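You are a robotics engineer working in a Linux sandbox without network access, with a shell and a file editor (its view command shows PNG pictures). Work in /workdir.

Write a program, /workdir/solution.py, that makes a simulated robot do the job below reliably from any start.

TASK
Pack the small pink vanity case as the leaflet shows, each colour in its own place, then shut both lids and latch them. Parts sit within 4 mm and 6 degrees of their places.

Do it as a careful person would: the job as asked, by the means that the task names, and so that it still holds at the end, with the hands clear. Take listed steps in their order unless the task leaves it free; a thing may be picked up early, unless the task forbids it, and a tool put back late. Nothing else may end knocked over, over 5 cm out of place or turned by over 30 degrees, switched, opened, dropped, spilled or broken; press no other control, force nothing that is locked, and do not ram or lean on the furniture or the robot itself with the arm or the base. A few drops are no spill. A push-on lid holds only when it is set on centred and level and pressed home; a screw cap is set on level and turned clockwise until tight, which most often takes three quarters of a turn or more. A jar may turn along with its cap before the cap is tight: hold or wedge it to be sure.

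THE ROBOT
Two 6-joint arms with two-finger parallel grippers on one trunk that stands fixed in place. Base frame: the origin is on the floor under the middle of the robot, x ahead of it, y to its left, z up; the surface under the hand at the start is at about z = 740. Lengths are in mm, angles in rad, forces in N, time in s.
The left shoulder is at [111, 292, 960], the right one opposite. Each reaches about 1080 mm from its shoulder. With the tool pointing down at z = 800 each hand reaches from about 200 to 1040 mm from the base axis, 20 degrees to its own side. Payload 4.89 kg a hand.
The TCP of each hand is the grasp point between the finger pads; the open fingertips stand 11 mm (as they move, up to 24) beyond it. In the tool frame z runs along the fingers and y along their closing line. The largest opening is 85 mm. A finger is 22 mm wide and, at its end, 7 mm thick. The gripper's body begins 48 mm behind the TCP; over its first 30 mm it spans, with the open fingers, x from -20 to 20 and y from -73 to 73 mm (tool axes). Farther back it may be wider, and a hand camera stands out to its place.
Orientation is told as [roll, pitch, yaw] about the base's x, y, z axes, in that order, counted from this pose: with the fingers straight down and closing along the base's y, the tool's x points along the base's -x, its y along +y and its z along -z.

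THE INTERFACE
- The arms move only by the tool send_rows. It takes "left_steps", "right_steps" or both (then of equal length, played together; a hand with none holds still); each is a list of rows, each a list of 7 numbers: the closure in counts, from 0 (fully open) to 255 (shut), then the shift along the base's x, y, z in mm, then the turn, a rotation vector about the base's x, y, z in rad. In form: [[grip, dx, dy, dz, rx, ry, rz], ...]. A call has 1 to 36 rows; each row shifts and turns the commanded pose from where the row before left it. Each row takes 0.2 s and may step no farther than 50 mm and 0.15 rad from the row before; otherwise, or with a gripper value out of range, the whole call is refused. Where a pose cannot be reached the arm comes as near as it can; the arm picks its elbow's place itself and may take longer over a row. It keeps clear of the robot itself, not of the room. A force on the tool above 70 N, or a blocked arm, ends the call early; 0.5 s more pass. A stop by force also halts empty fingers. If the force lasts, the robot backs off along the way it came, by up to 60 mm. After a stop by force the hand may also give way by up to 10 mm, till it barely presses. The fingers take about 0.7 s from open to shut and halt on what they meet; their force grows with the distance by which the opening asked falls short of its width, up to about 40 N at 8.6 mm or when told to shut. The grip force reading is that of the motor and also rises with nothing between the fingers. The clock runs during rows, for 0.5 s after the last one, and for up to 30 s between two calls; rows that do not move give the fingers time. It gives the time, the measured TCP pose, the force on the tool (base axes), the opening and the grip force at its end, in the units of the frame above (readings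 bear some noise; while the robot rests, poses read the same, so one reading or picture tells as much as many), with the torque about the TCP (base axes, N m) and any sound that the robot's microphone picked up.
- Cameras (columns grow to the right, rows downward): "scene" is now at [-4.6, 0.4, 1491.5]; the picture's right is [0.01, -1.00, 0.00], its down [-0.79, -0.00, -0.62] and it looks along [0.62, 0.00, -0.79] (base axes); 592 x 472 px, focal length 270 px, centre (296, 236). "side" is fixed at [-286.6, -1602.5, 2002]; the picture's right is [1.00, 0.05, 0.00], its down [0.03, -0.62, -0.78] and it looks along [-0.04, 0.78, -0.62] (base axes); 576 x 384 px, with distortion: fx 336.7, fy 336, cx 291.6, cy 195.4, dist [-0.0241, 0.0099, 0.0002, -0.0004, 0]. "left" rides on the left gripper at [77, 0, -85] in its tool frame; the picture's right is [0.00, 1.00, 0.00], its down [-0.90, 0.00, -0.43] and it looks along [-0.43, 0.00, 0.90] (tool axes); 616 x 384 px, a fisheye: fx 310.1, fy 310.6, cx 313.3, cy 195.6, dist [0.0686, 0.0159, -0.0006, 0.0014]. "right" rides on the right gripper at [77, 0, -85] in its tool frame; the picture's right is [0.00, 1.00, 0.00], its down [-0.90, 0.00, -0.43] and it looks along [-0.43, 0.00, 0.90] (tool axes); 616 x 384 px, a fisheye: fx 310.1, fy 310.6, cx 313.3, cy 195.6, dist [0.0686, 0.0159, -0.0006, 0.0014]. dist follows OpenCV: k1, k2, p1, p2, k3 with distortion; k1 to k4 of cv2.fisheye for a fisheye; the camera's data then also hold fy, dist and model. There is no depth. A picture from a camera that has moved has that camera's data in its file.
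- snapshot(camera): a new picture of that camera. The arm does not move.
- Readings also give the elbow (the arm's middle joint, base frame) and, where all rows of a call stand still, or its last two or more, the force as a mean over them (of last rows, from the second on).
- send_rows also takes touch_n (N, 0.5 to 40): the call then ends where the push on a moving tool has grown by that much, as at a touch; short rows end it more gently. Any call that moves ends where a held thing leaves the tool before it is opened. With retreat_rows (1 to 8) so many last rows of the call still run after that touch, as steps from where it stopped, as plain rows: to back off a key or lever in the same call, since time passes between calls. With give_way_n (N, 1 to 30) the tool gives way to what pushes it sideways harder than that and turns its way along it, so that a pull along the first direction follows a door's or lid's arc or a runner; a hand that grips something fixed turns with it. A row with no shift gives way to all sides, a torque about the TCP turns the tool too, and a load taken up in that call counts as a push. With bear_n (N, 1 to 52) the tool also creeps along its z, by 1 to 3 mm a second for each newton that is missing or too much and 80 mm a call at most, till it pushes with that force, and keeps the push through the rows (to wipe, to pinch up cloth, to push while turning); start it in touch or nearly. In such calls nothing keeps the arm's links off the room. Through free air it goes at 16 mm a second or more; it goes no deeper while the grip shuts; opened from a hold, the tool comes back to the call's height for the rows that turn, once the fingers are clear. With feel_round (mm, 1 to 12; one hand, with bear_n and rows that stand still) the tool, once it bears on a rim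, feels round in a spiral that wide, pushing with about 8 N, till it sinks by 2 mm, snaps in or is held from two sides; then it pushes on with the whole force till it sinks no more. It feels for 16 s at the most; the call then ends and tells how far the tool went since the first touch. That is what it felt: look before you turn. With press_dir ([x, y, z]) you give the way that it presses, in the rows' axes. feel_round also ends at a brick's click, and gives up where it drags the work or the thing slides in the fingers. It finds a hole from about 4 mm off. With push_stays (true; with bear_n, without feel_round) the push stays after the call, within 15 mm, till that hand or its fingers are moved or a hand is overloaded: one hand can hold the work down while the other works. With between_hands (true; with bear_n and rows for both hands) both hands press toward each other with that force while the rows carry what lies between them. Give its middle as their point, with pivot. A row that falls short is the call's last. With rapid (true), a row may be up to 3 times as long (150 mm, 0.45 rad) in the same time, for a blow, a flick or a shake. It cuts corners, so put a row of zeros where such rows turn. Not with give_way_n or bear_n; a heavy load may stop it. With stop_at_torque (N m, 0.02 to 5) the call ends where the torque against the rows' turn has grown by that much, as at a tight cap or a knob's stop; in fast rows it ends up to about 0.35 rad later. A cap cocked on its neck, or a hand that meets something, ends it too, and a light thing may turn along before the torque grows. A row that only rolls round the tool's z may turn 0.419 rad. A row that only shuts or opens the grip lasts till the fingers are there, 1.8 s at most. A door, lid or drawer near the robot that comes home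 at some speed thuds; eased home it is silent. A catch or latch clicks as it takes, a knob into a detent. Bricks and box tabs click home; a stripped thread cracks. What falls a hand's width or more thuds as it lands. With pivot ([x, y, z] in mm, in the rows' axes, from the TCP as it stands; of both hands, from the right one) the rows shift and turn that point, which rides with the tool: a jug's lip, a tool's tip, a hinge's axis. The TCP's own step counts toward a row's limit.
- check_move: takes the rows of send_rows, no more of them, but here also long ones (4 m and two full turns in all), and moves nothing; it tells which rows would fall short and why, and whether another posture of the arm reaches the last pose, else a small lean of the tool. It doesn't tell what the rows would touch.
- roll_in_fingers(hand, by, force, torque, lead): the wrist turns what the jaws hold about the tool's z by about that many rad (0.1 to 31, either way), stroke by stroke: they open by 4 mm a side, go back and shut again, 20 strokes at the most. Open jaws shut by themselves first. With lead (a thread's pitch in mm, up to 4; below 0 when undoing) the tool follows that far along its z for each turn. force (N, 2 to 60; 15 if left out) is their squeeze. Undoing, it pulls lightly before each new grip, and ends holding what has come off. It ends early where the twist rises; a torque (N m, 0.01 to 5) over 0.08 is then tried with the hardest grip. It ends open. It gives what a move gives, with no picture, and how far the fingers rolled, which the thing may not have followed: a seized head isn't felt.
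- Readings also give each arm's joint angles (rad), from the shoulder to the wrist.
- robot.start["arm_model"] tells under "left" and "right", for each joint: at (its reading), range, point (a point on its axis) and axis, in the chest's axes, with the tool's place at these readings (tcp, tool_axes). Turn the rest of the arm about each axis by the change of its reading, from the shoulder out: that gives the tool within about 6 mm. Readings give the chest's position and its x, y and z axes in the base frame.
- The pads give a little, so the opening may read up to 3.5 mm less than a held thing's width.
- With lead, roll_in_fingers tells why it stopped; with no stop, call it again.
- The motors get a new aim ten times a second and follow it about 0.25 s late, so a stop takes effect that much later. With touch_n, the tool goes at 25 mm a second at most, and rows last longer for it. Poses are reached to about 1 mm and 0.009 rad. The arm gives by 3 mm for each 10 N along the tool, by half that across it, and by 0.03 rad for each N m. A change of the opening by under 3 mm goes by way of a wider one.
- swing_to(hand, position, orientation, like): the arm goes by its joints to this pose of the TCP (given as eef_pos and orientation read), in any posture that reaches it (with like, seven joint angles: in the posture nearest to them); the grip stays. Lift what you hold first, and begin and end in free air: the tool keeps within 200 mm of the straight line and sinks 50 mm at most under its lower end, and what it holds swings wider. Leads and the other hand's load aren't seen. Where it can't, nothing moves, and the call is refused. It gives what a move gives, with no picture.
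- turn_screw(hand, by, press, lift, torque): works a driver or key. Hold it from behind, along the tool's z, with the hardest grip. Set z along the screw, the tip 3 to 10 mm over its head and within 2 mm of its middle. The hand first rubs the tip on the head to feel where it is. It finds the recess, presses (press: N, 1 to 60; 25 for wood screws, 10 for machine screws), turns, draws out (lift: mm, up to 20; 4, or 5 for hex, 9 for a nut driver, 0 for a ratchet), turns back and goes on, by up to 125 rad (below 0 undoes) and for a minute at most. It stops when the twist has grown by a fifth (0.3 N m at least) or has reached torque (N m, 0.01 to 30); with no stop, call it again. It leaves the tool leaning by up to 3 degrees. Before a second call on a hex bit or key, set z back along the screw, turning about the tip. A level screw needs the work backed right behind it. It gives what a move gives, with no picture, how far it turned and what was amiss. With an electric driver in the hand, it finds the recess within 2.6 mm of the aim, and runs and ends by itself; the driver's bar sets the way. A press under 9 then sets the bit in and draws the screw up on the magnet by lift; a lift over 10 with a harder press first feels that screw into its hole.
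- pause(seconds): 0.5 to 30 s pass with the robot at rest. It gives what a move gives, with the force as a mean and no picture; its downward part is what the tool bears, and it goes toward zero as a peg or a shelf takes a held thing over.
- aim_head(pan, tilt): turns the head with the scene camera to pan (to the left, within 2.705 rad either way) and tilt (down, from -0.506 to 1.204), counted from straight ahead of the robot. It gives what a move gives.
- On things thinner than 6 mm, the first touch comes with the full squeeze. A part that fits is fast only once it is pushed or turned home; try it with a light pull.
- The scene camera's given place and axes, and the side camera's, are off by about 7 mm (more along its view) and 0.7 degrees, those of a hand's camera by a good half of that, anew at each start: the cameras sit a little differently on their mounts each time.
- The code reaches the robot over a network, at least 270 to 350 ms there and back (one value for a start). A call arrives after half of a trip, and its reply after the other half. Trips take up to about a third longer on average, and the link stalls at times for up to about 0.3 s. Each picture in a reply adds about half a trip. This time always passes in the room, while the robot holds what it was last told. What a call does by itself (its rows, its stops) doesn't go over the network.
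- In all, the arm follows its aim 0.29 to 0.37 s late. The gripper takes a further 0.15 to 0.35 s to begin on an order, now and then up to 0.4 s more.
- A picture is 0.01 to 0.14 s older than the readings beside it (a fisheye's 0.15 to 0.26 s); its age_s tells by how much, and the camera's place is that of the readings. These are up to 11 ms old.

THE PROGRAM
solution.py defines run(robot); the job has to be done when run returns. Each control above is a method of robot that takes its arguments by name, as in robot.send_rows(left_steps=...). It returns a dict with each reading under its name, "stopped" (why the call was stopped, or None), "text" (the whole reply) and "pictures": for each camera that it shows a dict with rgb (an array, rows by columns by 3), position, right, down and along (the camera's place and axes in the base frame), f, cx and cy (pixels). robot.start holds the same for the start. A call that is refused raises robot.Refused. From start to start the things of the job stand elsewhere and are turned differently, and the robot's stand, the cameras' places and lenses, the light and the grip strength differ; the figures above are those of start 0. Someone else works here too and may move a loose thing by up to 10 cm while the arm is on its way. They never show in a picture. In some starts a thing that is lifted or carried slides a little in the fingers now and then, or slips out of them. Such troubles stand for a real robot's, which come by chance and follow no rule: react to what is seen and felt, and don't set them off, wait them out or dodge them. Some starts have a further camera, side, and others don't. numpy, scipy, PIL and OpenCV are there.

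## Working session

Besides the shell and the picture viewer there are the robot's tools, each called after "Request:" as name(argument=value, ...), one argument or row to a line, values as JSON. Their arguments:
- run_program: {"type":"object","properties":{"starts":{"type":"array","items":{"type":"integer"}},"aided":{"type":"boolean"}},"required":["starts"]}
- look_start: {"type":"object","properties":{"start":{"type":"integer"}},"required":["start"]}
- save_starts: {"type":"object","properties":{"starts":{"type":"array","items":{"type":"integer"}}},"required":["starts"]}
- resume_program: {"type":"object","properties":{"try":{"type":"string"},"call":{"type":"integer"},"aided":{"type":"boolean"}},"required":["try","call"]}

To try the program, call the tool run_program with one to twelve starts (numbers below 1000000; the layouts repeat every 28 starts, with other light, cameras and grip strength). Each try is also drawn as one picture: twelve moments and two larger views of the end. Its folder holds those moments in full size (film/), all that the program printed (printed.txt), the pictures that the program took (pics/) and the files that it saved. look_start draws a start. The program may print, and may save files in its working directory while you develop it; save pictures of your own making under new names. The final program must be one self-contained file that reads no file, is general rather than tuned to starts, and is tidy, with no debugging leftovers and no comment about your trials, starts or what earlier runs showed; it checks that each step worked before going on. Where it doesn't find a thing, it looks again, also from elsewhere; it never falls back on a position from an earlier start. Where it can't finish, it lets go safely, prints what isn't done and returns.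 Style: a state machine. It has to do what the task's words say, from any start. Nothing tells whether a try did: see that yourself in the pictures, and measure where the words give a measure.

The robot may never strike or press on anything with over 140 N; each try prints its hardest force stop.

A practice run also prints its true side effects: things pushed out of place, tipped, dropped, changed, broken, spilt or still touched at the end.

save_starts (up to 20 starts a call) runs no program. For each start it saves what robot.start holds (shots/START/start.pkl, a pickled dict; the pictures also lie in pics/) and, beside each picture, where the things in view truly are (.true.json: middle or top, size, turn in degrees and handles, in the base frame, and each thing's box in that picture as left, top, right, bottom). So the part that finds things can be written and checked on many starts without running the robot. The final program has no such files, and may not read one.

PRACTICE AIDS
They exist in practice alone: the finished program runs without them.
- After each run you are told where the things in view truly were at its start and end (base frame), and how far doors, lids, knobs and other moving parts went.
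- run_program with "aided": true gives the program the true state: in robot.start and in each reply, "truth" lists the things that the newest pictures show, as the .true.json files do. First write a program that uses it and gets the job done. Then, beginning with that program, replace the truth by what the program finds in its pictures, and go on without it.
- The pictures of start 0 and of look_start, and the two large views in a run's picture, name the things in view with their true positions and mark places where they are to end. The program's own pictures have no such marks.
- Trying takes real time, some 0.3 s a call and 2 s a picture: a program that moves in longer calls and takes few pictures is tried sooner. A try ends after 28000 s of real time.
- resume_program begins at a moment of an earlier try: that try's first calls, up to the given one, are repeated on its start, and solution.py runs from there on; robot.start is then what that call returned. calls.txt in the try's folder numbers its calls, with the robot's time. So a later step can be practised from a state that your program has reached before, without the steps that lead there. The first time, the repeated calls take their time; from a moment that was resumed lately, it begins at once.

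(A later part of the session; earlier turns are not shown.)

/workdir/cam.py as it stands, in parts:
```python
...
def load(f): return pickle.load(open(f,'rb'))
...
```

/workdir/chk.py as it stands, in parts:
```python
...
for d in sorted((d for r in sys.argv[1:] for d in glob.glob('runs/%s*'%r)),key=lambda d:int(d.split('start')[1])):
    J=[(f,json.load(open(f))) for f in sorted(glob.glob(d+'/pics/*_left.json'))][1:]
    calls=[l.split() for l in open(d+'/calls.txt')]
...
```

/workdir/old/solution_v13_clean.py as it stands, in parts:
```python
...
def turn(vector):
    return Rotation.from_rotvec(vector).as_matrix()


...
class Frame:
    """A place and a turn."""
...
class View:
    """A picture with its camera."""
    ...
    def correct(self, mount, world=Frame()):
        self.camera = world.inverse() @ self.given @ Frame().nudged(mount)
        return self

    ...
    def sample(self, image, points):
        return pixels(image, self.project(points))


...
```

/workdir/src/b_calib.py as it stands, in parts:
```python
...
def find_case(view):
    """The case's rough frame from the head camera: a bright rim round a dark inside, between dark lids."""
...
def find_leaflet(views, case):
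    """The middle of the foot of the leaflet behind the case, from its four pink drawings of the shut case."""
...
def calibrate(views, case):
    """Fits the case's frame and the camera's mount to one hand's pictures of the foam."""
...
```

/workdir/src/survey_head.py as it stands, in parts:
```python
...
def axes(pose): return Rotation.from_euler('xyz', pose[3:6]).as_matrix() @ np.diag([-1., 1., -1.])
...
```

```bash
cd /workdir; export OMP_NUM_THREADS=1 OPENBLAS_NUM_THREADS=1; sed -n 1,84p src/b_calib.py; cat > t45.py <<'E'
import glob,json,cv2,numpy as np,importlib.util
sp=importlib.util.spec_from_file_location('S','old/solution_v13_clean.py'); S=importlib.util.module_from_spec(sp); sp.loader.exec_module(S)
def V(f):
    j=json.load(open(f)); j['rgb']=cv2.imread(f[:-5]+'.png')[...,::-1]; return S.View(j)
out=[]
for n in range(143,171):
    d=sorted(glob.glob('runs/04[89]_start%d'%n)+glob.glob('runs/053_start%d'%n))[0]
    case=S.find_case(V(sorted(glob.glob(d+'/pics/*_scene.json'))[1]))
    L=sorted(glob.glob(d+'/pics/*_left.json'))[1:]
    views=[V(f) for f in L[:6]]
    fit=S.calibrate(views,case); foot=S.find_leaflet(views,fit[0])
    sheet=fit[0]@foot@S.Frame(axes=S.turn(S.LEAFLET_LEAN*S.Y))
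    ys,zs=np.arange(215,-215,-1.3),np.arange(270,85,-1.3)
    P=sheet.out(np.stack(np.broadcast_arrays(0,ys[None],zs[:,None]),-1))
    best=None
    acc=np.zeros(P.shape); w=np.zeros(P.shape[:2])
    for f in L[:13]+sorted(glob.glob(d+'/pics/*_right.json'))[1:10]:
        v=V(f); v.correct(fit[1] if 'left' in f else np.zeros(6))
        im=v.sample(v.rgb,P); q=v.camera.origin-P; r=np.linalg.norm(q,axis=-1); res=abs(q@sheet.axes[:,0])/r**3
        ok=np.isfinite(im[...,0])&(cv2.erode(cv2.blur(np.nan_to_num(im.mean(2)).astype(np.float32),(21,21)),np.ones((9,9)))>60)
        m=ok&(res>w); acc[m]=im[m]; w[m]=res[m]
    im=np.ascontiguousarray(acc[...,::-1].astype(np.uint8)); cv2.putText(im,str(n%28),(2,14),0,0.5,(0,0,255),2); out.append(im)
cv2.imwrite('v/a.png',np.vstack([np.hstack(out[i:i+4]) for i in range(0,28,4)]))
E
time python t45.py
```

```text
# ======== Finding the case and the leaflet ========


def find_case(view):
    """The case's rough frame from the head camera: a bright rim round a dark inside, between dark lids."""
    xs, ys = span(-100, 100, 20), span(-70, 70, 20)
    dark = np.r_[grid(xs[3:], ys, [RIM]), grid(xs, (-130, 130), [RIM + 33])]
    bright = np.r_[grid((-122, 122), ys, [RIM]), grid(xs, (-95, 95), [RIM])]
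    front = grid([-125], ys[1:-1], (785, 800, 815))
    shade = np.clip(cv2.GaussianBlur(view.grey, (0, 0), 0.7) / np.percentile(view.grey, 85), 0, 0.8)
    pink = np.clip((view.rgb[..., 0] - view.rgb[..., 1]) / (view.grey + 20), 0, 0.25)

    def score(spots):
        lit, unlit, face = (view.sample(image, spread(points, spots)).mean(1)
                            for image, points in ((shade, bright), (shade, dark), (pink, front)))
        return np.nan_to_num(lit - 1.5 * unlit + 2 * face, nan=-9)

    spots = grid(span(300, 800, 8), span(-350, 300, 8), [0])
    spots = spots[score(spots).argmax()] + grid(span(-15, 15, 3), span(-15, 15, 3), span(-0.3, 0.3, 0.03))
    scores = score(spots)
    x, y, yaw = spots[scores.argmax()]
    dev("case", x, y, yaw, scores.max())
    return Frame.level(x, y, 0, yaw) if scores.max() > 0.3 else None


def find_leaflet(views, case):
    """The middle of the foot of the leaflet behind the case, from its four pink drawings of the shut case."""
    drawings = np.array([(0, 150, 58), (0, 25, 57), (0, -126, 53), (0, -151, 143)])
    inner = np.r_[grid([0], (-15, 15), (-12, 0, 12)), grid([0], [0], (-26, 26))]
    outer = np.r_[grid([0], (-36, 36), (-12, 0, 12)), grid([0], [0], (-39, 39))]
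    points = (drawings[:, None] + np.r_[inner, outer]).reshape(-1, 3) @ turn(LEAFLET_LEAN * Y).T + TABLE * Z
    pinks = [cv2.GaussianBlur(view.rgb @ np.float32([0.5, -1, 0.5]) / (view.grey + 40), (0, 0), 2) for view in views]

    def score(spots):
        places = case.out(spread(points, spots))
        seen = np.array([view.sample(pink, places) for view, pink in zip(views, pinks)])
        pink = (np.nansum(seen, 0) / (np.isfinite(seen).sum(0) + 0.3)).reshape(len(spots), len(drawings), 2, -1)
        return np.sqrt(np.maximum(pink.mean(3) @ (1, -1), 0)).mean(1) ** 2

    spots = grid(span(140, 340, 10), span(-250, 250, 12), span(-0.36, 0.36, 0.09))
    spots = spots[score(spots).argmax()] + grid(span(-12, 12, 2), span(-12, 12, 2), span(-0.1, 0.1, 0.02))
    scores = score(spots)
    x, y, yaw = spots[scores.argmax()]
    dev("leaflet", x, y, yaw, scores.max())
    return Frame.level(x, y, TABLE, yaw) if scores.max() > 0.02 else None


def foam_marks():
    """Points on the rims of the foam's holes and along its slots, their normals, and which are slots."""
    ring = circle(24)
    slots = grid(SLOTS, span(-70, 70, 5), [FOAM])
    points = np.concatenate([(x, y, FOAM) + r * ring for x, y, r in HOLES] + [slots])
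    normals = np.concatenate([ring] * len(HOLES) + [np.tile(X, (len(slots), 1))])
    return points, normals, np.arange(len(points)) >= len(points) - len(slots)


def peaks(response, offsets):
    """For each row, the offset of its highest inner value, and that value (0 at the row's ends)."""
    response = np.nan_to_num(response, nan=-1e3)
    rows, best = np.arange(len(response)), response.argmax(1)
    inner = np.clip(best, 1, len(offsets) - 2)
    a, b, c = (response[rows, inner + k] for k in (-1, 0, 1))
    part = np.clip(0.5 * (a - c) / (a - 2 * b + c - 1e-9), -1, 1)
    return offsets[inner] + part * (offsets[1] - offsets[0]), np.where((best == inner) & (a + c > -500), b, 0)


def foam_offset(view, case):
    """The shift and turn that lay the foam's marks onto this one picture."""
    points, normals, slot = foam_marks()
    grey = cv2.GaussianBlur(np.log(view.grey + 8), (0, 0), 0.8)

    def best(spots):
        outer, inner = (view.sample(grey, case.out(spread(points + normals * d, spots)))
                        for d in (2.2, -1.5 * ~slot[:, None]))
        return spots[np.nan_to_num(np.clip(outer - inner, -0.15, 0.2)).sum(1).argmax()]

    spot = best(grid(span(-45, 45, 2.5), span(-45, 45, 2.5), [0]))
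    for reach in (0.1, 0.025):
        spot = best(spot + grid(span(-3, 3, 1), span(-3, 3, 1), np.linspace(-reach, reach, 9)))
    return case @ Frame.level(spot[0], spot[1], 0, spot[2])


real	0m33.727s
user	0m32.120s
sys	0m1.786s
```

View /workdir/v/a.png

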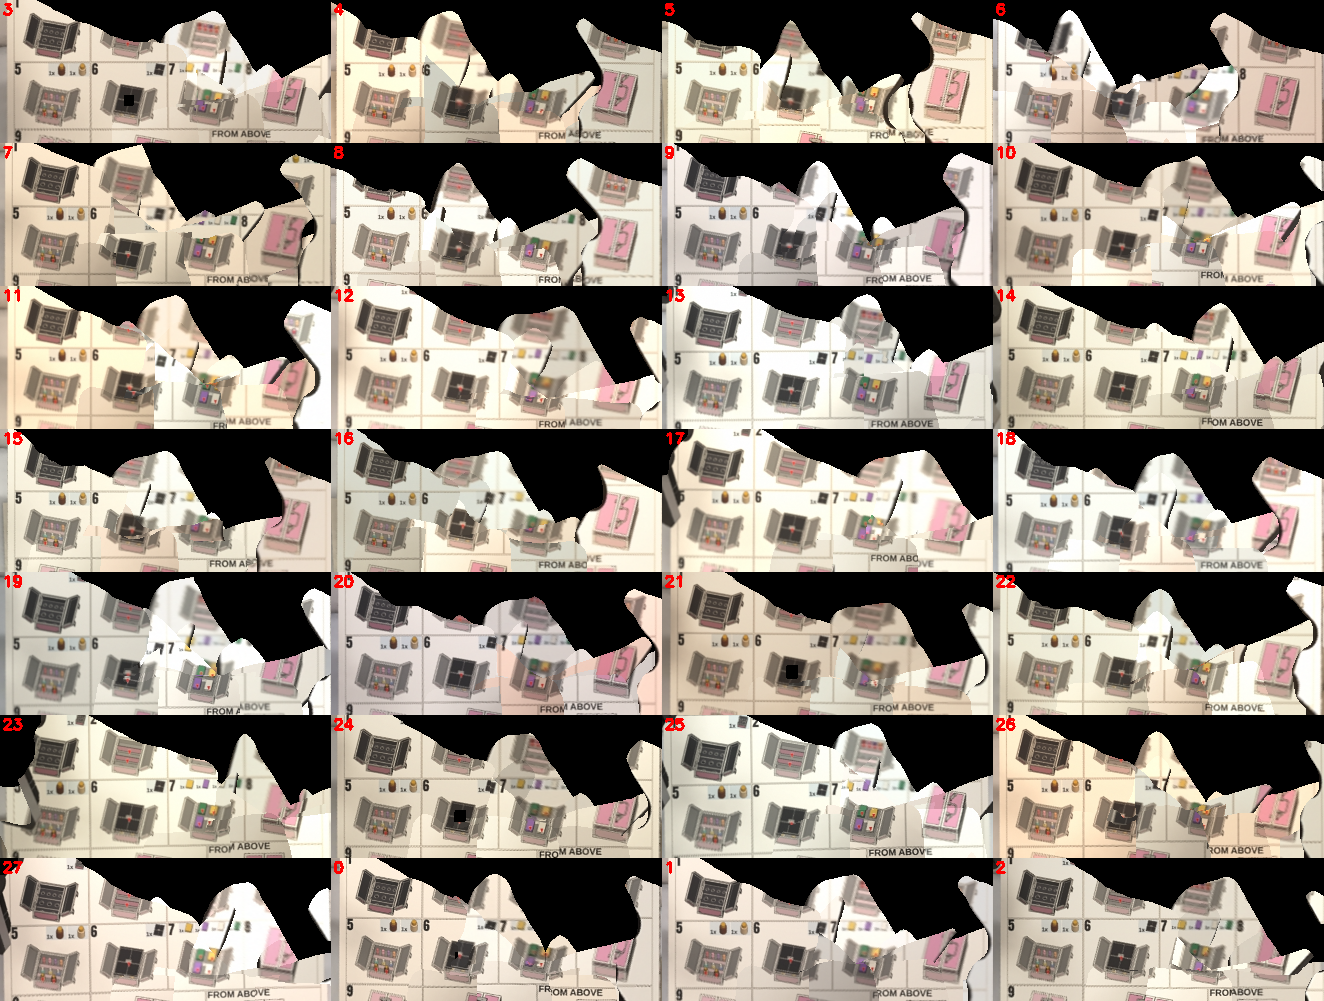

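```bash
cd /workdir; export OMP_NUM_THREADS=1 OPENBLAS_NUM_THREADS=1; python - <<'E'
s=open('t45.py').read()
s=s.replace("np.arange(215,-215,-1.3),np.arange(270,85,-1.3)","np.arange(172,112,-0.32),np.arange(162,106,-0.32)")
s=s.replace("m=ok&(res>w); acc[m]=im[m]; w[m]=res[m]","""
        if ok.all() and res.mean()>w.mean(): acc=im; w=res""")
s=s.replace("    im=np.ascontiguousarray(acc","""    acc=acc/np.percentile(acc.reshape(-1,3),50,axis=0)*140; g=acc.mean(2,keepdims=True); acc=np.clip(g+2.6*(acc-g),0,255)
    im=np.ascontiguousarray(acc""")
s=s.replace("out[i:i+4]) for i in range(0,28,4)","out[i:i+7]) for i in range(0,28,7)")
open('t46.py','w').write(s)
E
python t46.py
```

```text
(no output)
```

View /workdir/v/a.png

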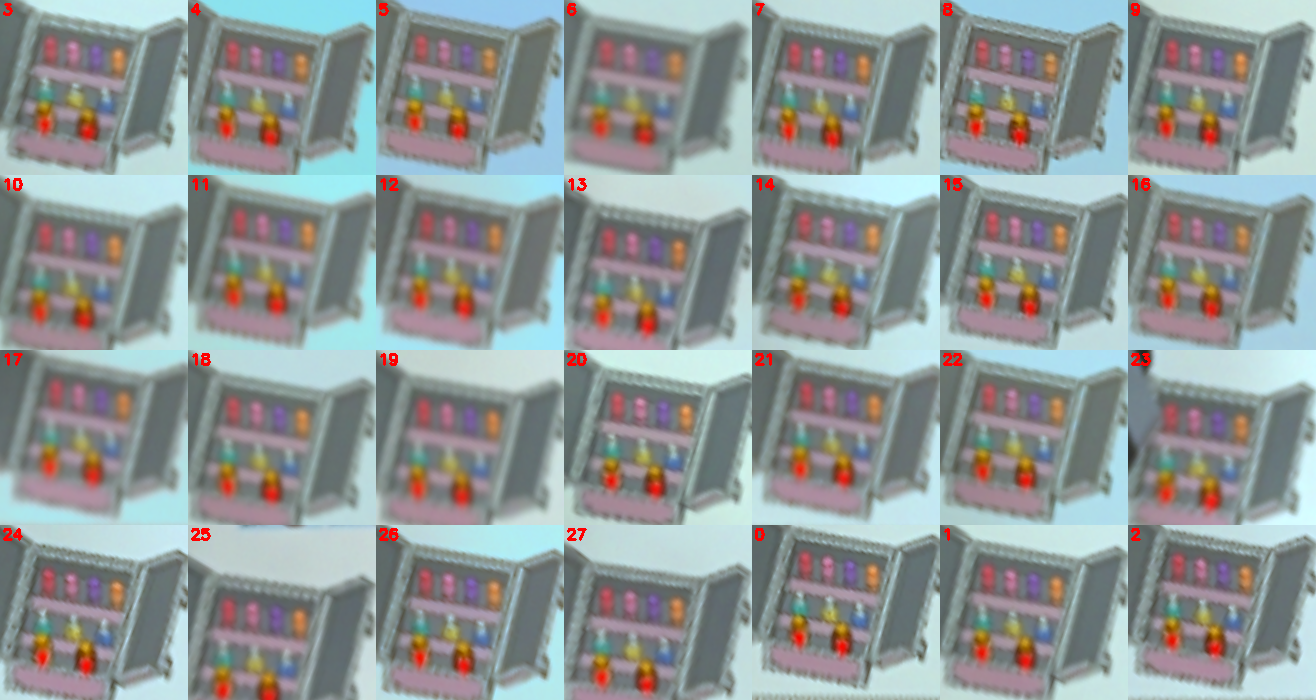

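Request:
run_program(
  starts=[178,179,180,181,182,183,184,185,186,187,188,189],
)

```text
start 178: the program ran to its end; ended at 964 s after 498 calls; force stops 0; side effects: none; picture: runs/054_start178/film.png
truly, at the start (base frame, mm): case divider middle [696.0, -417.0, 776.0], turned -90.0 degrees; case divider middle [734.0, -417.0, 776.0], turned -90.0 degrees; matte lip colour middle [488.0, 219.0, 782.0], turned -15.0 degrees; matte lip colour middle [440.0, 391.0, 751.0], turned 180.0 degrees; matte lip colour middle [456.0, 450.0, 776.0], turned 20.0 degrees; matte lip colour middle [538.0, 235.0, 782.0], turned -48.0 degrees; nail lacquer middle [416.0, 254.0, 782.0], turned -22.0 degrees; nail lacquer middle [424.0, 47.0, 782.0], turned 142.0 degrees; nail lacquer middle [655.0, 403.0, 776.0], turned 36.0 degrees; skin tint middle [749.0, 236.0, 782.0], turned 154.0 degrees; skin tint middle [648.0, 247.0, 782.0], turned -48.0 degrees; small lift-out tray middle [565.0, -436.0, 766.0], turned -179.0 degrees; wispy lash box middle [693.0, 323.0, 756.0], turned -90.0 degrees; cotton pad box middle [878.0, 264.0, 750.0], turned 159.0 degrees; brow palette middle [570.0, 445.0, 750.0], turned -14.0 degrees; hoop earring box middle [583.0, 171.0, 756.0], turned -90.0 degrees
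truly, at the end (base frame, mm): case divider middle [623.0, -95.0, 781.0], turned 90.0 degrees; case divider middle [543.0, -95.0, 781.0], turned 90.0 degrees; matte lip colour middle [663.0, -33.0, 787.0], turned 90.0 degrees; matte lip colour middle [665.0, -115.0, 787.0], turned -10.0 degrees; matte lip colour middle [665.0, -158.0, 787.0], turned -139.0 degrees; nail lacquer middle [583.0, -39.0, 787.0], turned 68.0 degrees; nail lacquer middle [583.0, -96.0, 787.0], turned 157.0 degrees; small lift-out tray middle [583.0, -95.0, 849.0], turned -90.0 degrees; wispy lash box middle [641.0, -53.0, 842.0], turned -90.0 degrees; cotton pad box middle [525.0, -138.0, 842.0], turned 90.0 degrees; brow palette middle [525.0, -53.0, 842.0], turned -90.0 degrees; hoop earring box middle [641.0, -139.0, 842.0], turned -90.0 degrees; vanity case plain lid middle [583.0, -37.0, 870.0], turned to -0.0 degrees (shut 0.0, open 135.0); vanity case handle lid middle [583.0, -151.0, 871.0], turned to -0.0 degrees (shut 0.0, open 135.0); vanity case front latch middle [508.0, -91.0, 887.0], turned to -0.0 degrees (shut 0.0, open 120.0); vanity case rear latch middle [658.0, -91.0, 887.0], turned to -0.0 degrees (shut 0.0, open 120.0)
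truly, parts that move: vanity case plain lid turns from 0 (shut) to 135 (open) degrees: -0 at the start, -0 to -0 on the way, -0 at the end; vanity case handle lid turns from 0 (shut) to 135 (open) degrees: -0 at the start, -0 to -0 on the way, -0 at the end; vanity case front latch turns from 0 (shut) to 120 (open) degrees: -0 at the start, -0 to -0 on the way, -0 at the end; vanity case rear latch turns from 0 (shut) to 120 (open) degrees: -0 at the start, -0 to -0 on the way, -0 at the end
The pink lip colour slipped out of the fingers and is looked for again.
The case is packed, shut and latched.

start 179: the program ran to its end; ended at 860 s after 455 calls; force stops 0; side effects: none; picture: runs/054_start179/film.png
truly, at the start (base frame, mm): case divider middle [696.0, -367.0, 776.0], turned -90.0 degrees; case divider middle [734.0, -367.0, 776.0], turned -90.0 degrees; matte lip colour middle [647.0, 296.0, 782.0], turned 155.0 degrees; matte lip colour middle [592.0, 283.0, 782.0], turned 155.0 degrees; matte lip colour middle [416.0, -5.0, 782.0], turned 134.0 degrees; matte lip colour middle [497.0, 273.0, 782.0], turned -161.0 degrees; nail lacquer middle [592.0, 332.0, 782.0], turned 24.0 degrees; nail lacquer middle [458.0, 404.0, 782.0], turned -108.0 degrees; nail lacquer middle [587.0, 467.0, 754.0], turned -1.0 degrees; skin tint middle [537.0, 475.0, 776.0], turned -57.0 degrees; skin tint middle [745.0, 290.0, 782.0], turned -41.0 degrees; small lift-out tray middle [538.0, -367.0, 766.0], turned -90.0 degrees; wispy lash box middle [693.0, 373.0, 756.0], turned -90.0 degrees; cotton pad box middle [786.0, 385.0, 753.0], turned 168.0 degrees; brow palette middle [712.0, 215.0, 756.0], turned -86.0 degrees; hoop earring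 box middle [583.0, 221.0, 756.0], turned -90.0 degrees
truly, at the end (base frame, mm): case divider middle [623.0, -46.0, 781.0], turned 90.0 degrees; case divider middle [543.0, -45.0, 781.0], turned 90.0 degrees; matte lip colour middle [664.0, 17.0, 787.0], turned -116.0 degrees; matte lip colour middle [664.0, -24.0, 787.0], turned -160.0 degrees; matte lip colour middle [663.0, -109.0, 787.0], turned 110.0 degrees; nail lacquer middle [582.0, 12.0, 787.0], turned 114.0 degrees; nail lacquer middle [583.0, -44.0, 787.0], turned -123.0 degrees; nail lacquer middle [582.0, -102.0, 787.0], turned 164.0 degrees; skin tint middle [502.0, -6.0, 787.0], turned -87.0 degrees; skin tint middle [502.0, -85.0, 787.0], turned -42.0 degrees; small lift-out tray middle [583.0, -46.0, 849.0], turned -89.0 degrees; wispy lash box middle [640.0, -2.0, 842.0], turned -90.0 degrees; cotton pad box middle [526.0, -88.0, 842.0], turned 91.0 degrees; brow palette middle [526.0, -2.0, 842.0], turned -90.0 degrees; hoop earring box middle [641.0, -88.0, 842.0], turned -90.0 degrees; vanity case handle lid middle [583.0, -101.0, 871.0], turned to -0.0 degrees (shut 0.0, open 135.0)
truly, parts that move: vanity case handle lid turns from 0 (shut) to 135 (open) degrees: -0 at the start, -0 to -0 on the way, -0 at the end
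The case is packed, shut and latched.

start 180: the program ran to its end; ended at 900 s after 475 calls; force stops 0; side effects: none; picture: runs/054_start180/film.png
truly, at the start (base frame, mm): case divider middle [646.0, -317.0, 776.0], turned -90.0 degrees; case divider middle [684.0, -317.0, 776.0], turned -90.0 degrees; matte lip colour middle [439.0, 507.0, 776.0], turned -89.0 degrees; matte lip colour middle [537.0, 498.0, 776.0], turned -41.0 degrees; matte lip colour middle [369.0, -9.0, 782.0], turned 60.0 degrees; matte lip colour middle [583.0, 402.0, 782.0], turned -28.0 degrees; nail lacquer middle [366.0, 237.0, 782.0], turned 68.0 degrees; nail lacquer middle [511.0, 255.0, 782.0], turned -135.0 degrees; nail lacquer middle [366.0, 492.0, 776.0], turned -82.0 degrees; skin tint middle [445.0, 335.0, 782.0], turned -107.0 degrees; skin tint middle [487.0, 415.0, 782.0], turned -99.0 degrees; small lift-out tray middle [479.0, -348.0, 766.0], turned 179.0 degrees; wispy lash box middle [722.0, 520.0, 750.0], turned -138.0 degrees; cotton pad box middle [643.0, 346.0, 756.0], turned -90.0 degrees; brow palette middle [623.0, 233.0, 756.0], turned -78.0 degrees; hoop earring box middle [748.0, 319.0, 750.0], turned -100.0 degrees
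truly, at the end (base frame, mm): case divider middle [572.0, 6.0, 781.0], turned 90.0 degrees; case divider middle [493.0, 6.0, 781.0], turned 90.0 degrees; matte lip colour middle [613.0, 69.0, 787.0], turned -29.0 degrees; matte lip colour middle [614.0, 26.0, 787.0], turned -71.0 degrees; matte lip colour middle [613.0, -15.0, 787.0], turned 58.0 degrees; nail lacquer middle [533.0, 61.0, 787.0], turned 173.0 degrees; nail lacquer middle [532.0, -49.0, 787.0], turned -53.0 degrees; skin tint middle [452.0, 46.0, 787.0], turned -107.0 degrees; skin tint middle [451.0, -35.0, 787.0], turned -114.0 degrees; small lift-out tray middle [533.0, 6.0, 849.0], turned -90.0 degrees; wispy lash box middle [590.0, 48.0, 842.0], turned -90.0 degrees; cotton pad box middle [475.0, -38.0, 842.0], turned -90.0 degrees; brow palette middle [474.0, 48.0, 842.0], turned -91.0 degrees; hoop earring box middle [590.0, -38.0, 842.0], turned -90.0 degrees; vanity case plain lid middle [533.0, 63.0, 870.0], turned to -0.0 degrees (shut 0.0, open 135.0); vanity case handle lid middle [533.0, -50.0, 871.0], turned to -0.0 degrees (shut 0.0, open 135.0)
truly, parts that move: vanity case plain lid turns from 0 (shut) to 135 (open) degrees: -0 at the start, -0 to -0 on the way, -0 at the end; vanity case handle lid turns from 0 (shut) to 135 (open) degrees: -0 at the start, -0 to -0 on the way, -0 at the end
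The case is packed, shut and latched.

start 181: the program ran to its end; ended at 1019 s after 535 calls; force stops 0; side effects: none; picture: runs/054_start181/film.png
truly, at the start (base frame, mm): case divider middle [596.0, -417.0, 776.0], turned -90.0 degrees; case divider middle [634.0, -417.0, 776.0], turned -90.0 degrees; matte lip colour middle [292.0, -106.0, 776.0], turned 1.0 degrees; matte lip colour middle [329.0, 98.0, 782.0], turned -132.0 degrees; matte lip colour middle [400.0, 419.0, 776.0], turned -29.0 degrees; matte lip colour middle [542.0, 396.0, 751.0], turned 6.0 degrees; nail lacquer middle [452.0, 438.0, 776.0], turned 93.0 degrees; nail lacquer middle [510.0, 397.0, 776.0], turned 178.0 degrees; nail lacquer middle [375.0, 330.0, 782.0], turned -10.0 degrees; skin tint middle [697.0, 346.0, 776.0], turned 127.0 degrees; skin tint middle [391.0, 173.0, 782.0], turned 91.0 degrees; small lift-out tray middle [440.0, -472.0, 766.0], turned -72.0 degrees; wispy lash box middle [569.0, 293.0, 756.0], turned 5.0 degrees; cotton pad box middle [747.0, 209.0, 750.0], turned -2.0 degrees; brow palette middle [602.0, 181.0, 756.0], turned 158.0 degrees; hoop earring box middle [478.0, 139.0, 756.0], turned -64.0 degrees
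truly, at the end (base frame, mm): case divider middle [523.0, -96.0, 781.0], turned 90.0 degrees; case divider middle [443.0, -94.0, 781.0], turned 90.0 degrees; matte lip colour middle [564.0, -33.0, 787.0], turned 151.0 degrees; matte lip colour middle [564.0, -159.0, 787.0], turned 34.0 degrees; nail lacquer middle [484.0, -96.0, 787.0], turned 165.0 degrees; skin tint middle [402.0, -55.0, 787.0], turned 128.0 degrees; small lift-out tray middle [483.0, -94.0, 849.0], turned 90.0 degrees; wispy lash box middle [540.0, -52.0, 842.0], turned 90.0 degrees; cotton pad box middle [424.0, -138.0, 842.0], turned 90.0 degrees; brow palette middle [425.0, -53.0, 842.0], turned -90.0 degrees; hoop earring box middle [541.0, -138.0, 842.0], turned -90.0 degrees; vanity case plain lid middle [483.0, -37.0, 870.0], turned to -0.0 degrees (shut 0.0, open 135.0); vanity case handle lid middle [483.0, -151.0, 871.0], turned to -0.0 degrees (shut 0.0, open 135.0); vanity case front latch middle [408.0, -91.0, 887.0], turned to -0.0 degrees (shut 0.0, open 120.0); vanity case rear latch middle [558.0, -91.0, 887.0], turned to -0.0 degrees (shut 0.0, open 120.0); small vanity case middle [483.0, -95.0, 794.0], turned -90.0 degrees
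truly, parts that move: vanity case plain lid turns from 0 (shut) to 135 (open) degrees: -0 at the start, -0 to -0 on the way, -0 at the end; vanity case handle lid turns from 0 (shut) to 135 (open) degrees: -0 at the start, -0 to -0 on the way, -0 at the end; vanity case front latch turns from 0 (shut) to 120 (open) degrees: -0 at the start, -0 to -0 on the way, -0 at the end; vanity case rear latch turns from 0 (shut) to 120 (open) degrees: -0 at the start, -0 to -0 on the way, -0 at the end
The yellow nail lacquer slipped out of the fingers and is looked for again.
The yellow nail lacquer slipped out of the fingers and is looked for again.
The case is packed, shut and latched.

start 182: the program ran to its end; ended at 907 s after 455 calls; force stops 0; side effects: none; picture: runs/054_start182/film.png
truly, at the start (base frame, mm): case divider middle [596.0, -467.0, 776.0], turned -90.0 degrees; case divider middle [634.0, -467.0, 776.0], turned -90.0 degrees; matte lip colour middle [401.0, 202.0, 782.0], turned -21.0 degrees; matte lip colour middle [460.0, 262.0, 782.0], turned -42.0 degrees; matte lip colour middle [601.0, 101.0, 782.0], turned 112.0 degrees; matte lip colour middle [329.0, 102.0, 782.0], turned -175.0 degrees; nail lacquer middle [394.0, 68.0, 782.0], turned 79.0 degrees; nail lacquer middle [412.0, 143.0, 782.0], turned 62.0 degrees; nail lacquer middle [331.0, -12.0, 782.0], turned 134.0 degrees; skin tint middle [377.0, 367.0, 776.0], turned 29.0 degrees; skin tint middle [475.0, 370.0, 757.0], turned -3.0 degrees; small lift-out tray middle [421.0, -457.0, 766.0], turned 13.0 degrees; wispy lash box middle [647.0, 374.0, 750.0], turned -83.0 degrees; cotton pad box middle [593.0, 196.0, 756.0], turned -90.0 degrees; brow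 palette middle [503.0, 104.0, 756.0], turned -45.0 degrees; hoop earring box middle [720.0, 183.0, 750.0], turned -55.0 degrees
truly, at the end (base frame, mm): case divider middle [524.0, -144.0, 781.0], turned 90.0 degrees; case divider middle [443.0, -145.0, 781.0], turned 90.0 degrees; matte lip colour middle [564.0, -123.0, 787.0], turned -42.0 degrees; matte lip colour middle [565.0, -207.0, 787.0], turned 125.0 degrees; nail lacquer middle [484.0, -200.0, 787.0], turned 59.0 degrees; skin tint middle [401.0, -105.0, 787.0], turned -1.0 degrees; skin tint middle [403.0, -184.0, 787.0], turned 178.0 degrees; small lift-out tray middle [483.0, -144.0, 849.0], turned 90.0 degrees; wispy lash box middle [540.0, -101.0, 842.0], turned -90.0 degrees; cotton pad box middle [426.0, -187.0, 842.0], turned -90.0 degrees; brow palette middle [425.0, -102.0, 842.0], turned 90.0 degrees; hoop earring box middle [541.0, -186.0, 842.0], turned -90.0 degrees; vanity case handle lid middle [483.0, -200.0, 871.0], turned to -0.0 degrees (shut 0.0, open 135.0); vanity case plain lid middle [483.0, -87.0, 870.0], turned to -0.0 degrees (shut 0.0, open 135.0); vanity case front latch middle [408.0, -140.0, 887.0], turned to -0.0 degrees (shut 0.0, open 120.0); vanity case rear latch middle [558.0, -140.0, 887.0], turned to -0.0 degrees (shut 0.0, open 120.0)
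truly, parts that move: vanity case handle lid turns from 0 (shut) to 135 (open) degrees: -0 at the start, -0 to -0 on the way, -0 at the end; vanity case plain lid turns from 0 (shut) to 135 (open) degrees: -0 at the start, -0 to -0 on the way, -0 at the end; vanity case front latch turns from 0 (shut) to 120 (open) degrees: -0 at the start, -0 to -0 on the way, -0 at the end; vanity case rear latch turns from 0 (shut) to 120 (open) degrees: -0 at the start, -0 to -0 on the way, -0 at the end
The case is packed, shut and latched.

start 183: the program ran to its end; ended at 918 s after 487 calls; force stops 0; side effects: none; picture: runs/054_start183/film.png
truly, at the start (base frame, mm): case divider middle [646.0, -367.0, 776.0], turned -90.0 degrees; case divider middle [684.0, -367.0, 776.0], turned -90.0 degrees; matte lip colour middle [438.0, 470.0, 776.0], turned -19.0 degrees; matte lip colour middle [391.0, 466.0, 776.0], turned -2.0 degrees; matte lip colour middle [342.0, 408.0, 776.0], turned -162.0 degrees; matte lip colour middle [577.0, 182.0, 782.0], turned 79.0 degrees; nail lacquer middle [553.0, 334.0, 782.0], turned -147.0 degrees; nail lacquer middle [616.0, 354.0, 782.0], turned 18.0 degrees; nail lacquer middle [462.0, 519.0, 754.0], turned 35.0 degrees; skin tint middle [739.0, 444.0, 776.0], turned -107.0 degrees; skin tint middle [516.0, 449.0, 757.0], turned 170.0 degrees; small lift-out tray middle [488.0, -367.0, 766.0], turned -90.0 degrees; wispy lash box middle [836.0, 331.0, 750.0], turned 70.0 degrees; cotton pad box middle [643.0, 296.0, 756.0], turned -90.0 degrees; brow palette middle [715.0, 220.0, 755.0], turned -100.0 degrees; hoop earring box middle [488.0, 284.0, 756.0], turned -175.0 degrees
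truly, at the end (base frame, mm): case divider middle [573.0, -45.0, 781.0], turned -90.0 degrees; case divider middle [493.0, -45.0, 781.0], turned 90.0 degrees; matte lip colour middle [615.0, 18.0, 787.0], turned 41.0 degrees; matte lip colour middle [614.0, -25.0, 787.0], turned -32.0 degrees; matte lip colour middle [614.0, -66.0, 787.0], turned 168.0 degrees; nail lacquer middle [534.0, -101.0, 787.0], turned 74.0 degrees; skin tint middle [452.0, -5.0, 787.0], turned -122.0 degrees; skin tint middle [452.0, -84.0, 787.0], turned 3.0 degrees; small lift-out tray middle [534.0, -45.0, 849.0], turned -90.0 degrees; wispy lash box middle [592.0, -2.0, 842.0], turned 90.0 degrees; cotton pad box middle [475.0, -86.0, 842.0], turned -90.0 degrees; brow palette middle [475.0, -2.0, 842.0], turned -90.0 degrees; hoop earring box middle [591.0, -88.0, 842.0], turned -90.0 degrees; vanity case plain lid middle [533.0, 13.0, 870.0], turned to -0.0 degrees (shut 0.0, open 135.0); vanity case handle lid middle [533.0, -101.0, 871.0], turned to -0.0 degrees (shut 0.0, open 135.0); vanity case front latch middle [458.0, -41.0, 887.0], turned to -0.0 degrees (shut 0.0, open 120.0)
truly, parts that move: vanity case plain lid turns from 0 (shut) to 135 (open) degrees: -0 at the start, -0 to -0 on the way, -0 at the end; vanity case handle lid turns from 0 (shut) to 135 (open) degrees: -0 at the start, -0 to -0 on the way, -0 at the end; vanity case front latch turns from 0 (shut) to 120 (open) degrees: -0 at the start, -0 to -0 on the way, -0 at the end
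The case is packed, shut and latched.

start 184: the program ran to its end; ended at 904 s after 478 calls; force stops 0; side effects: none; picture: runs/054_start184/film.png
truly, at the start (base frame, mm): case divider middle [596.0, -317.0, 776.0], turned -90.0 degrees; case divider middle [634.0, -317.0, 776.0], turned -90.0 degrees; matte lip colour middle [619.0, 242.0, 782.0], turned 58.0 degrees; matte lip colour middle [512.0, 347.0, 782.0], turned -5.0 degrees; matte lip colour middle [638.0, 401.0, 782.0], turned 129.0 degrees; matte lip colour middle [300.0, 357.0, 776.0], turned 83.0 degrees; nail lacquer middle [389.0, 333.0, 782.0], turned -124.0 degrees; nail lacquer middle [398.0, 543.0, 776.0], turned -97.0 degrees; nail lacquer middle [315.0, 506.0, 776.0], turned 9.0 degrees; skin tint middle [796.0, 445.0, 776.0], turned -104.0 degrees; skin tint middle [409.0, 236.0, 782.0], turned 142.0 degrees; small lift-out tray middle [430.0, -381.0, 766.0], turned 7.0 degrees; wispy lash box middle [567.0, 474.0, 754.0], turned -64.0 degrees; cotton pad box middle [593.0, 346.0, 756.0], turned -90.0 degrees; brow palette middle [812.0, 232.0, 750.0], turned 90.0 degrees; hoop earring box middle [510.0, 236.0, 756.0], turned -76.0 degrees
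truly, at the end (base frame, mm): case divider middle [523.0, 4.0, 781.0], turned 90.0 degrees; case divider middle [443.0, 6.0, 781.0], turned 90.0 degrees; matte lip colour middle [564.0, -15.0, 787.0], turned 114.0 degrees; matte lip colour middle [565.0, -57.0, 787.0], turned -163.0 degrees; nail lacquer middle [483.0, 6.0, 787.0], turned -142.0 degrees; nail lacquer middle [484.0, -50.0, 787.0], turned -111.0 degrees; skin tint middle [402.0, 46.0, 787.0], turned -119.0 degrees; small lift-out tray middle [484.0, 6.0, 849.0], turned 90.0 degrees; wispy lash box middle [541.0, 49.0, 842.0], turned -90.0 degrees; cotton pad box middle [426.0, -37.0, 842.0], turned -89.0 degrees; brow palette middle [425.0, 48.0, 842.0], turned 90.0 degrees; hoop earring box middle [540.0, -37.0, 842.0], turned -90.0 degrees; vanity case handle lid middle [483.0, -51.0, 871.0], turned to -0.0 degrees (shut 0.0, open 135.0); vanity case plain lid middle [483.0, 63.0, 870.0], turned to -0.0 degrees (shut 0.0, open 135.0); vanity case front latch middle [408.0, 9.0, 887.0], turned to -0.0 degrees (shut 0.0, open 120.0); vanity case rear latch middle [558.0, 9.0, 887.0], turned to -0.0 degrees (shut 0.0, open 120.0)
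truly, parts that move: vanity case handle lid turns from 0 (shut) to 135 (open) degrees: -0 at the start, -0 to -0 on the way, -0 at the end; vanity case plain lid turns from 0 (shut) to 135 (open) degrees: -0 at the start, -0 to -0 on the way, -0 at the end; vanity case front latch turns from 0 (shut) to 120 (open) degrees: -0 at the start, -0 to -0 on the way, -0 at the end; vanity case rear latch turns from 0 (shut) to 120 (open) degrees: -0 at the start, -0 to -0 on the way, -0 at the end
The case is packed, shut and latched.

start 185: the program ran to its end; ended at 999 s after 514 calls; force stops 0; side effects: none; picture: runs/054_start185/film.png
truly, at the start (base frame, mm): case divider middle [546.0, -367.0, 776.0], turned -90.0 degrees; case divider middle [584.0, -367.0, 776.0], turned -90.0 degrees; matte lip colour middle [482.0, 474.0, 776.0], turned -99.0 degrees; matte lip colour middle [387.0, 347.0, 782.0], turned 134.0 degrees; matte lip colour middle [309.0, 447.0, 751.0], turned 174.0 degrees; matte lip colour middle [646.0, 224.0, 751.0], turned -90.0 degrees; nail lacquer middle [246.0, 217.0, 776.0], turned 44.0 degrees; nail lacquer middle [421.0, 470.0, 776.0], turned 157.0 degrees; nail lacquer middle [399.0, 287.0, 782.0], turned 103.0 degrees; skin tint middle [633.0, 313.0, 776.0], turned -170.0 degrees; skin tint middle [290.0, 97.0, 782.0], turned 2.0 degrees; small lift-out tray middle [395.0, -404.0, 766.0], turned -98.0 degrees; wispy lash box middle [595.0, 431.0, 754.0], turned 38.0 degrees; cotton pad box middle [513.0, 322.0, 756.0], turned 103.0 degrees; brow palette middle [457.0, 197.0, 756.0], turned -173.0 degrees; hoop earring box middle [365.0, 174.0, 756.0], turned 75.0 degrees
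truly, at the end (base frame, mm): case divider middle [474.0, -45.0, 781.0], turned 90.0 degrees; case divider middle [393.0, -45.0, 781.0], turned 90.0 degrees; matte lip colour middle [515.0, 18.0, 787.0], turned -39.0 degrees; matte lip colour middle [514.0, -24.0, 787.0], turned 120.0 degrees; matte lip colour middle [514.0, -67.0, 787.0], turned 162.0 degrees; matte lip colour middle [515.0, -108.0, 787.0], turned -139.0 degrees; nail lacquer middle [433.0, 12.0, 787.0], turned -1.0 degrees; nail lacquer middle [433.0, -45.0, 787.0], turned 127.0 degrees; skin tint middle [352.0, -5.0, 787.0], turned -170.0 degrees; skin tint middle [352.0, -84.0, 787.0], turned -148.0 degrees; small lift-out tray middle [434.0, -45.0, 849.0], turned 90.0 degrees; wispy lash box middle [492.0, -3.0, 842.0], turned 90.0 degrees; cotton pad box middle [375.0, -86.0, 842.0], turned 90.0 degrees; brow palette middle [377.0, -1.0, 842.0], turned -90.0 degrees; hoop earring box middle [492.0, -87.0, 842.0], turned 90.0 degrees; vanity case handle lid middle [433.0, -101.0, 871.0], turned to -0.0 degrees (shut 0.0, open 135.0)
truly, parts that move: vanity case handle lid turns from 0 (shut) to 135 (open) degrees: -0 at the start, -0 to -0 on the way, -0 at the end
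The case is packed, shut and latched.

start 186: the program ran to its end; ended at 855 s after 447 calls; force stops 0; side effects: none; picture: runs/054_start186/film.png
truly, at the start (base frame, mm): case divider middle [696.0, -367.0, 776.0], turned -90.0 degrees; case divider middle [734.0, -367.0, 776.0], turned -90.0 degrees; matte lip colour middle [402.0, 301.0, 776.0], turned -106.0 degrees; matte lip colour middle [436.0, 89.0, 782.0], turned 148.0 degrees; matte lip colour middle [597.0, 289.0, 782.0], turned -88.0 degrees; matte lip colour middle [665.0, 192.0, 782.0], turned 99.0 degrees; nail lacquer middle [398.0, 234.0, 776.0], turned 156.0 degrees; nail lacquer middle [617.0, 469.0, 776.0], turned 48.0 degrees; nail lacquer middle [588.0, 160.0, 782.0], turned 13.0 degrees; skin tint middle [545.0, 469.0, 776.0], turned 48.0 degrees; skin tint middle [455.0, 314.0, 782.0], turned 70.0 degrees; small lift-out tray middle [513.0, -391.0, 766.0], turned 23.0 degrees; wispy lash box middle [753.0, 418.0, 755.0], turned 175.0 degrees; cotton pad box middle [693.0, 296.0, 756.0], turned -90.0 degrees; brow palette middle [848.0, 254.0, 750.0], turned -100.0 degrees; hoop earring box middle [534.0, 286.0, 756.0], turned -82.0 degrees
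truly, at the end (base frame, mm): case divider middle [623.0, -46.0, 781.0], turned 90.0 degrees; case divider middle [544.0, -46.0, 781.0], turned 90.0 degrees; matte lip colour middle [663.0, 17.0, 787.0], turned -16.0 degrees; matte lip colour middle [664.0, -24.0, 787.0], turned 163.0 degrees; nail lacquer middle [582.0, 11.0, 787.0], turned -99.0 degrees; nail lacquer middle [583.0, -46.0, 787.0], turned 33.0 degrees; skin tint middle [503.0, -6.0, 787.0], turned 34.0 degrees; skin tint middle [503.0, -86.0, 787.0], turned 70.0 degrees; small lift-out tray middle [583.0, -45.0, 849.0], turned 90.0 degrees; wispy lash box middle [641.0, -3.0, 842.0], turned 90.0 degrees; cotton pad box middle [525.0, -89.0, 842.0], turned -90.0 degrees; brow palette middle [525.0, -3.0, 842.0], turned -90.0 degrees; hoop earring box middle [641.0, -89.0, 842.0], turned -90.0 degrees; vanity case plain lid middle [583.0, 13.0, 870.0], turned to -0.0 degrees (shut 0.0, open 135.0); vanity case handle lid middle [583.0, -101.0, 871.0], turned to -0.0 degrees (shut 0.0, open 135.0); vanity case front latch middle [508.0, -41.0, 887.0], turned to -0.0 degrees (shut 0.0, open 120.0)
truly, parts that move: vanity case plain lid turns from 0 (shut) to 135 (open) degrees: 135 at the start, -0 to 135 on the way, -0 at the end; vanity case handle lid turns from 0 (shut) to 135 (open) degrees: 135 at the start, -0 to 135 on the way, -0 at the end; vanity case front latch turns from 0 (shut) to 120 (open) degrees: 120 at the start, -0 to 120 on the way, -0 at the end; vanity case rear latch turns from 0 (shut) to 120 (open) degrees: 120 at the start, -0 to 120 on the way, -0 at the end
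The case is packed, shut and latched.

start 187: the program ran to its end; ended at 1106 s after 567 calls; force stops 0; side effects: none; picture: runs/054_start187/film.png
truly, at the start (base frame, mm): case divider middle [596.0, -417.0, 776.0], turned -90.0 degrees; case divider middle [634.0, -417.0, 776.0], turned -90.0 degrees; matte lip colour middle [295.0, 222.0, 776.0], turned 38.0 degrees; matte lip colour middle [579.0, 291.0, 782.0], turned -134.0 degrees; matte lip colour middle [315.0, -78.0, 782.0], turned 160.0 degrees; matte lip colour middle [336.0, 399.0, 751.0], turned 180.0 degrees; nail lacquer middle [417.0, 402.0, 776.0], turned -105.0 degrees; nail lacquer middle [765.0, 342.0, 776.0], turned 130.0 degrees; nail lacquer middle [719.0, 298.0, 754.0], turned -82.0 degrees; skin tint middle [325.0, 47.0, 782.0], turned -51.0 degrees; skin tint middle [465.0, 264.0, 782.0], turned -174.0 degrees; small lift-out tray middle [432.0, -508.0, 766.0], turned 86.0 degrees; wispy lash box middle [549.0, 381.0, 754.0], turned 42.0 degrees; cotton pad box middle [712.0, 203.0, 750.0], turned -170.0 degrees; brow palette middle [593.0, 169.0, 756.0], turned -90.0 degrees; hoop earring box middle [405.0, 180.0, 756.0], turned 90.0 degrees
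truly, at the end (base frame, mm): case divider middle [523.0, -94.0, 781.0], turned 90.0 degrees; case divider middle [443.0, -95.0, 781.0], turned 90.0 degrees; matte lip colour middle [565.0, -33.0, 787.0], turned -67.0 degrees; matte lip colour middle [564.0, -75.0, 787.0], turned -134.0 degrees; matte lip colour middle [563.0, -116.0, 787.0], turned 175.0 degrees; matte lip colour middle [565.0, -157.0, 787.0], turned 17.0 degrees; nail lacquer middle [484.0, -39.0, 787.0], turned -30.0 degrees; nail lacquer middle [482.0, -96.0, 787.0], turned 131.0 degrees; skin tint middle [403.0, -55.0, 787.0], turned 129.0 degrees; skin tint middle [402.0, -136.0, 787.0], turned -174.0 degrees; small lift-out tray middle [483.0, -93.0, 849.0], turned -90.0 degrees; wispy lash box middle [540.0, -52.0, 842.0], turned 90.0 degrees; cotton pad box middle [425.0, -137.0, 842.0], turned -90.0 degrees; brow palette middle [425.0, -52.0, 842.0], turned -90.0 degrees; hoop earring box middle [541.0, -137.0, 842.0], turned 90.0 degrees; vanity case plain lid middle [483.0, -37.0, 870.0], turned to -0.0 degrees (shut 0.0, open 135.0)
truly, parts that move: vanity case plain lid turns from 0 (shut) to 135 (open) degrees: -0 at the start, -0 to -0 on the way, -0 at the end
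The case is packed, shut and latched.

start 188: the program ran to its end; ended at 926 s after 499 calls; force stops 0; side effects: none; picture: runs/054_start188/film.png
truly, at the start (base frame, mm): case divider middle [746.0, -367.0, 776.0], turned -90.0 degrees; case divider middle [784.0, -367.0, 776.0], turned -90.0 degrees; matte lip colour middle [450.0, 281.0, 776.0], turned -153.0 degrees; matte lip colour middle [673.0, 473.0, 776.0], turned -166.0 degrees; matte lip colour middle [740.0, 195.0, 782.0], turned 157.0 degrees; matte lip colour middle [616.0, 309.0, 782.0], turned -148.0 degrees; nail lacquer middle [791.0, 66.0, 782.0], turned 29.0 degrees; nail lacquer middle [881.0, 298.0, 776.0], turned 68.0 degrees; nail lacquer middle [553.0, 196.0, 782.0], turned 34.0 degrees; skin tint middle [554.0, 497.0, 776.0], turned -25.0 degrees; skin tint middle [671.0, 375.0, 782.0], turned -130.0 degrees; small lift-out tray middle [593.0, -413.0, 766.0], turned -7.0 degrees; wispy lash box middle [486.0, 375.0, 756.0], turned -151.0 degrees; cotton pad box middle [800.0, 272.0, 756.0], turned -169.0 degrees; brow palette middle [653.0, 206.0, 756.0], turned 50.0 degrees; hoop earring box middle [479.0, 109.0, 756.0], turned 180.0 degrees
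truly, at the end (base frame, mm): case divider middle [673.0, -44.0, 781.0], turned 90.0 degrees; case divider middle [593.0, -44.0, 781.0], turned 90.0 degrees; matte lip colour middle [713.0, 18.0, 787.0], turned -63.0 degrees; matte lip colour middle [713.0, -24.0, 787.0], turned 179.0 degrees; matte lip colour middle [714.0, -109.0, 787.0], turned 122.0 degrees; nail lacquer middle [634.0, -44.0, 787.0], turned 68.0 degrees; skin tint middle [552.0, -5.0, 787.0], turned -47.0 degrees; skin tint middle [552.0, -85.0, 787.0], turned -145.0 degrees; small lift-out tray middle [632.0, -46.0, 849.0], turned 90.0 degrees; wispy lash box middle [689.0, -3.0, 842.0], turned -90.0 degrees; cotton pad box middle [575.0, -89.0, 842.0], turned -90.0 degrees; brow palette middle [574.0, -3.0, 842.0], turned 90.0 degrees; hoop earring box middle [689.0, -88.0, 842.0], turned -90.0 degrees; vanity case plain lid middle [633.0, 13.0, 870.0], turned to -0.0 degrees (shut 0.0, open 135.0); vanity case handle lid middle [633.0, -101.0, 871.0], turned to -0.0 degrees (shut 0.0, open 135.0); vanity case front latch middle [558.0, -41.0, 887.0], turned to -0.0 degrees (shut 0.0, open 120.0)
truly, parts that move: vanity case plain lid turns from 0 (shut) to 135 (open) degrees: 135 at the start, -0 to 135 on the way, -0 at the end; vanity case handle lid turns from 0 (shut) to 135 (open) degrees: 135 at the start, -0 to 135 on the way, -0 at the end; vanity case rear latch turns from 0 (shut) to 120 (open) degrees: 120 at the start, -0 to 120 on the way, -0 at the end; vanity case front latch turns from 0 (shut) to 120 (open) degrees: 120 at the start, -0 to 120 on the way, -0 at the end
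The front divider slipped out of the fingers and is looked for again.
The cream skin tint slipped out of the fingers and is looked for again.
The case is packed, shut and latched.

start 189: the program ran to its end; ended at 956 s after 513 calls; force stops 0; side effects: none; picture: runs/054_start189/film.png
truly, at the start (base frame, mm): case divider middle [646.0, -467.0, 776.0], turned -90.0 degrees; case divider middle [684.0, -467.0, 776.0], turned -90.0 degrees; matte lip colour middle [433.0, 303.0, 782.0], turned 28.0 degrees; matte lip colour middle [472.0, 346.0, 776.0], turned -176.0 degrees; matte lip colour middle [433.0, 129.0, 782.0], turned -88.0 degrees; matte lip colour middle [372.0, -50.0, 782.0], turned 48.0 degrees; nail lacquer middle [778.0, 343.0, 776.0], turned 65.0 degrees; nail lacquer middle [496.0, 409.0, 776.0], turned -139.0 degrees; nail lacquer middle [488.0, 197.0, 782.0], turned 129.0 degrees; skin tint middle [359.0, 350.0, 776.0], turned -147.0 degrees; skin tint middle [579.0, 258.0, 782.0], turned -94.0 degrees; small lift-out tray middle [516.0, -450.0, 766.0], turned -176.0 degrees; wispy lash box middle [521.0, 95.0, 756.0], turned -92.0 degrees; cotton pad box middle [643.0, 196.0, 756.0], turned -90.0 degrees; brow palette middle [643.0, 119.0, 756.0], turned -90.0 degrees; hoop earring box middle [809.0, 175.0, 750.0], turned -55.0 degrees
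truly, at the end (base frame, mm): case divider middle [573.0, -144.0, 781.0], turned -90.0 degrees; case divider middle [493.0, -144.0, 781.0], turned 90.0 degrees; matte lip colour middle [614.0, -82.0, 787.0], turned 119.0 degrees; matte lip colour middle [614.0, -124.0, 787.0], turned 169.0 degrees; matte lip colour middle [614.0, -165.0, 787.0], turned -73.0 degrees; matte lip colour middle [613.0, -209.0, 787.0], turned -42.0 degrees; nail lacquer middle [532.0, -88.0, 787.0], turned 155.0 degrees; skin tint middle [452.0, -106.0, 787.0], turned -177.0 degrees; skin tint middle [451.0, -184.0, 787.0], turned -111.0 degrees; small lift-out tray middle [534.0, -145.0, 849.0], turned -90.0 degrees; wispy lash box middle [591.0, -103.0, 842.0], turned -90.0 degrees; cotton pad box middle [475.0, -188.0, 842.0], turned -90.0 degrees; brow palette middle [476.0, -103.0, 842.0], turned -90.0 degrees; hoop earring box middle [591.0, -188.0, 842.0], turned -90.0 degrees; vanity case plain lid middle [533.0, -87.0, 870.0], turned to -0.0 degrees (shut 0.0, open 135.0); vanity case handle lid middle [533.0, -201.0, 871.0], turned to -0.0 degrees (shut 0.0, open 135.0)
truly, parts that move: vanity case plain lid turns from 0 (shut) to 135 (open) degrees: -0 at the start, -0 to -0 on the way, -0 at the end; vanity case handle lid turns from 0 (shut) to 135 (open) degrees: -0 at the start, -0 to -0 on the way, -0 at the end
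The brown skin tint slipped out of the fingers and is looked for again.
The case is packed, shut and latched.
```

```bash
cd /workdir; python chk.py 054
```

```text
054_start178 inspections 3 searches: ['left 349.7s after 6 calls']
054_start179 inspections 3 searches: []
054_start180 inspections 3 searches: ['left 631.4s after 6 calls']
054_start181 inspections 3 searches: ['left 433.7s after 7 calls', 'left 478.1s after 7 calls']
054_start182 inspections 3 searches: []
054_start183 inspections 3 searches: ['left 725.2s after 6 calls']
054_start184 inspections 3 searches: ['left 748.4s after 8 calls']
054_start185 inspections 3 searches: ['left 839.1s after 8 calls']
054_start186 inspections 3 searches: []
054_start187 inspections 3 searches: ['left 841.1s after 6 calls']
054_start188 inspections 3 searches: ['left 517.7s after 7 calls']
054_start189 inspections 3 searches: ['left 490.5s after 7 calls', 'left 796.6s after 8 calls']
```

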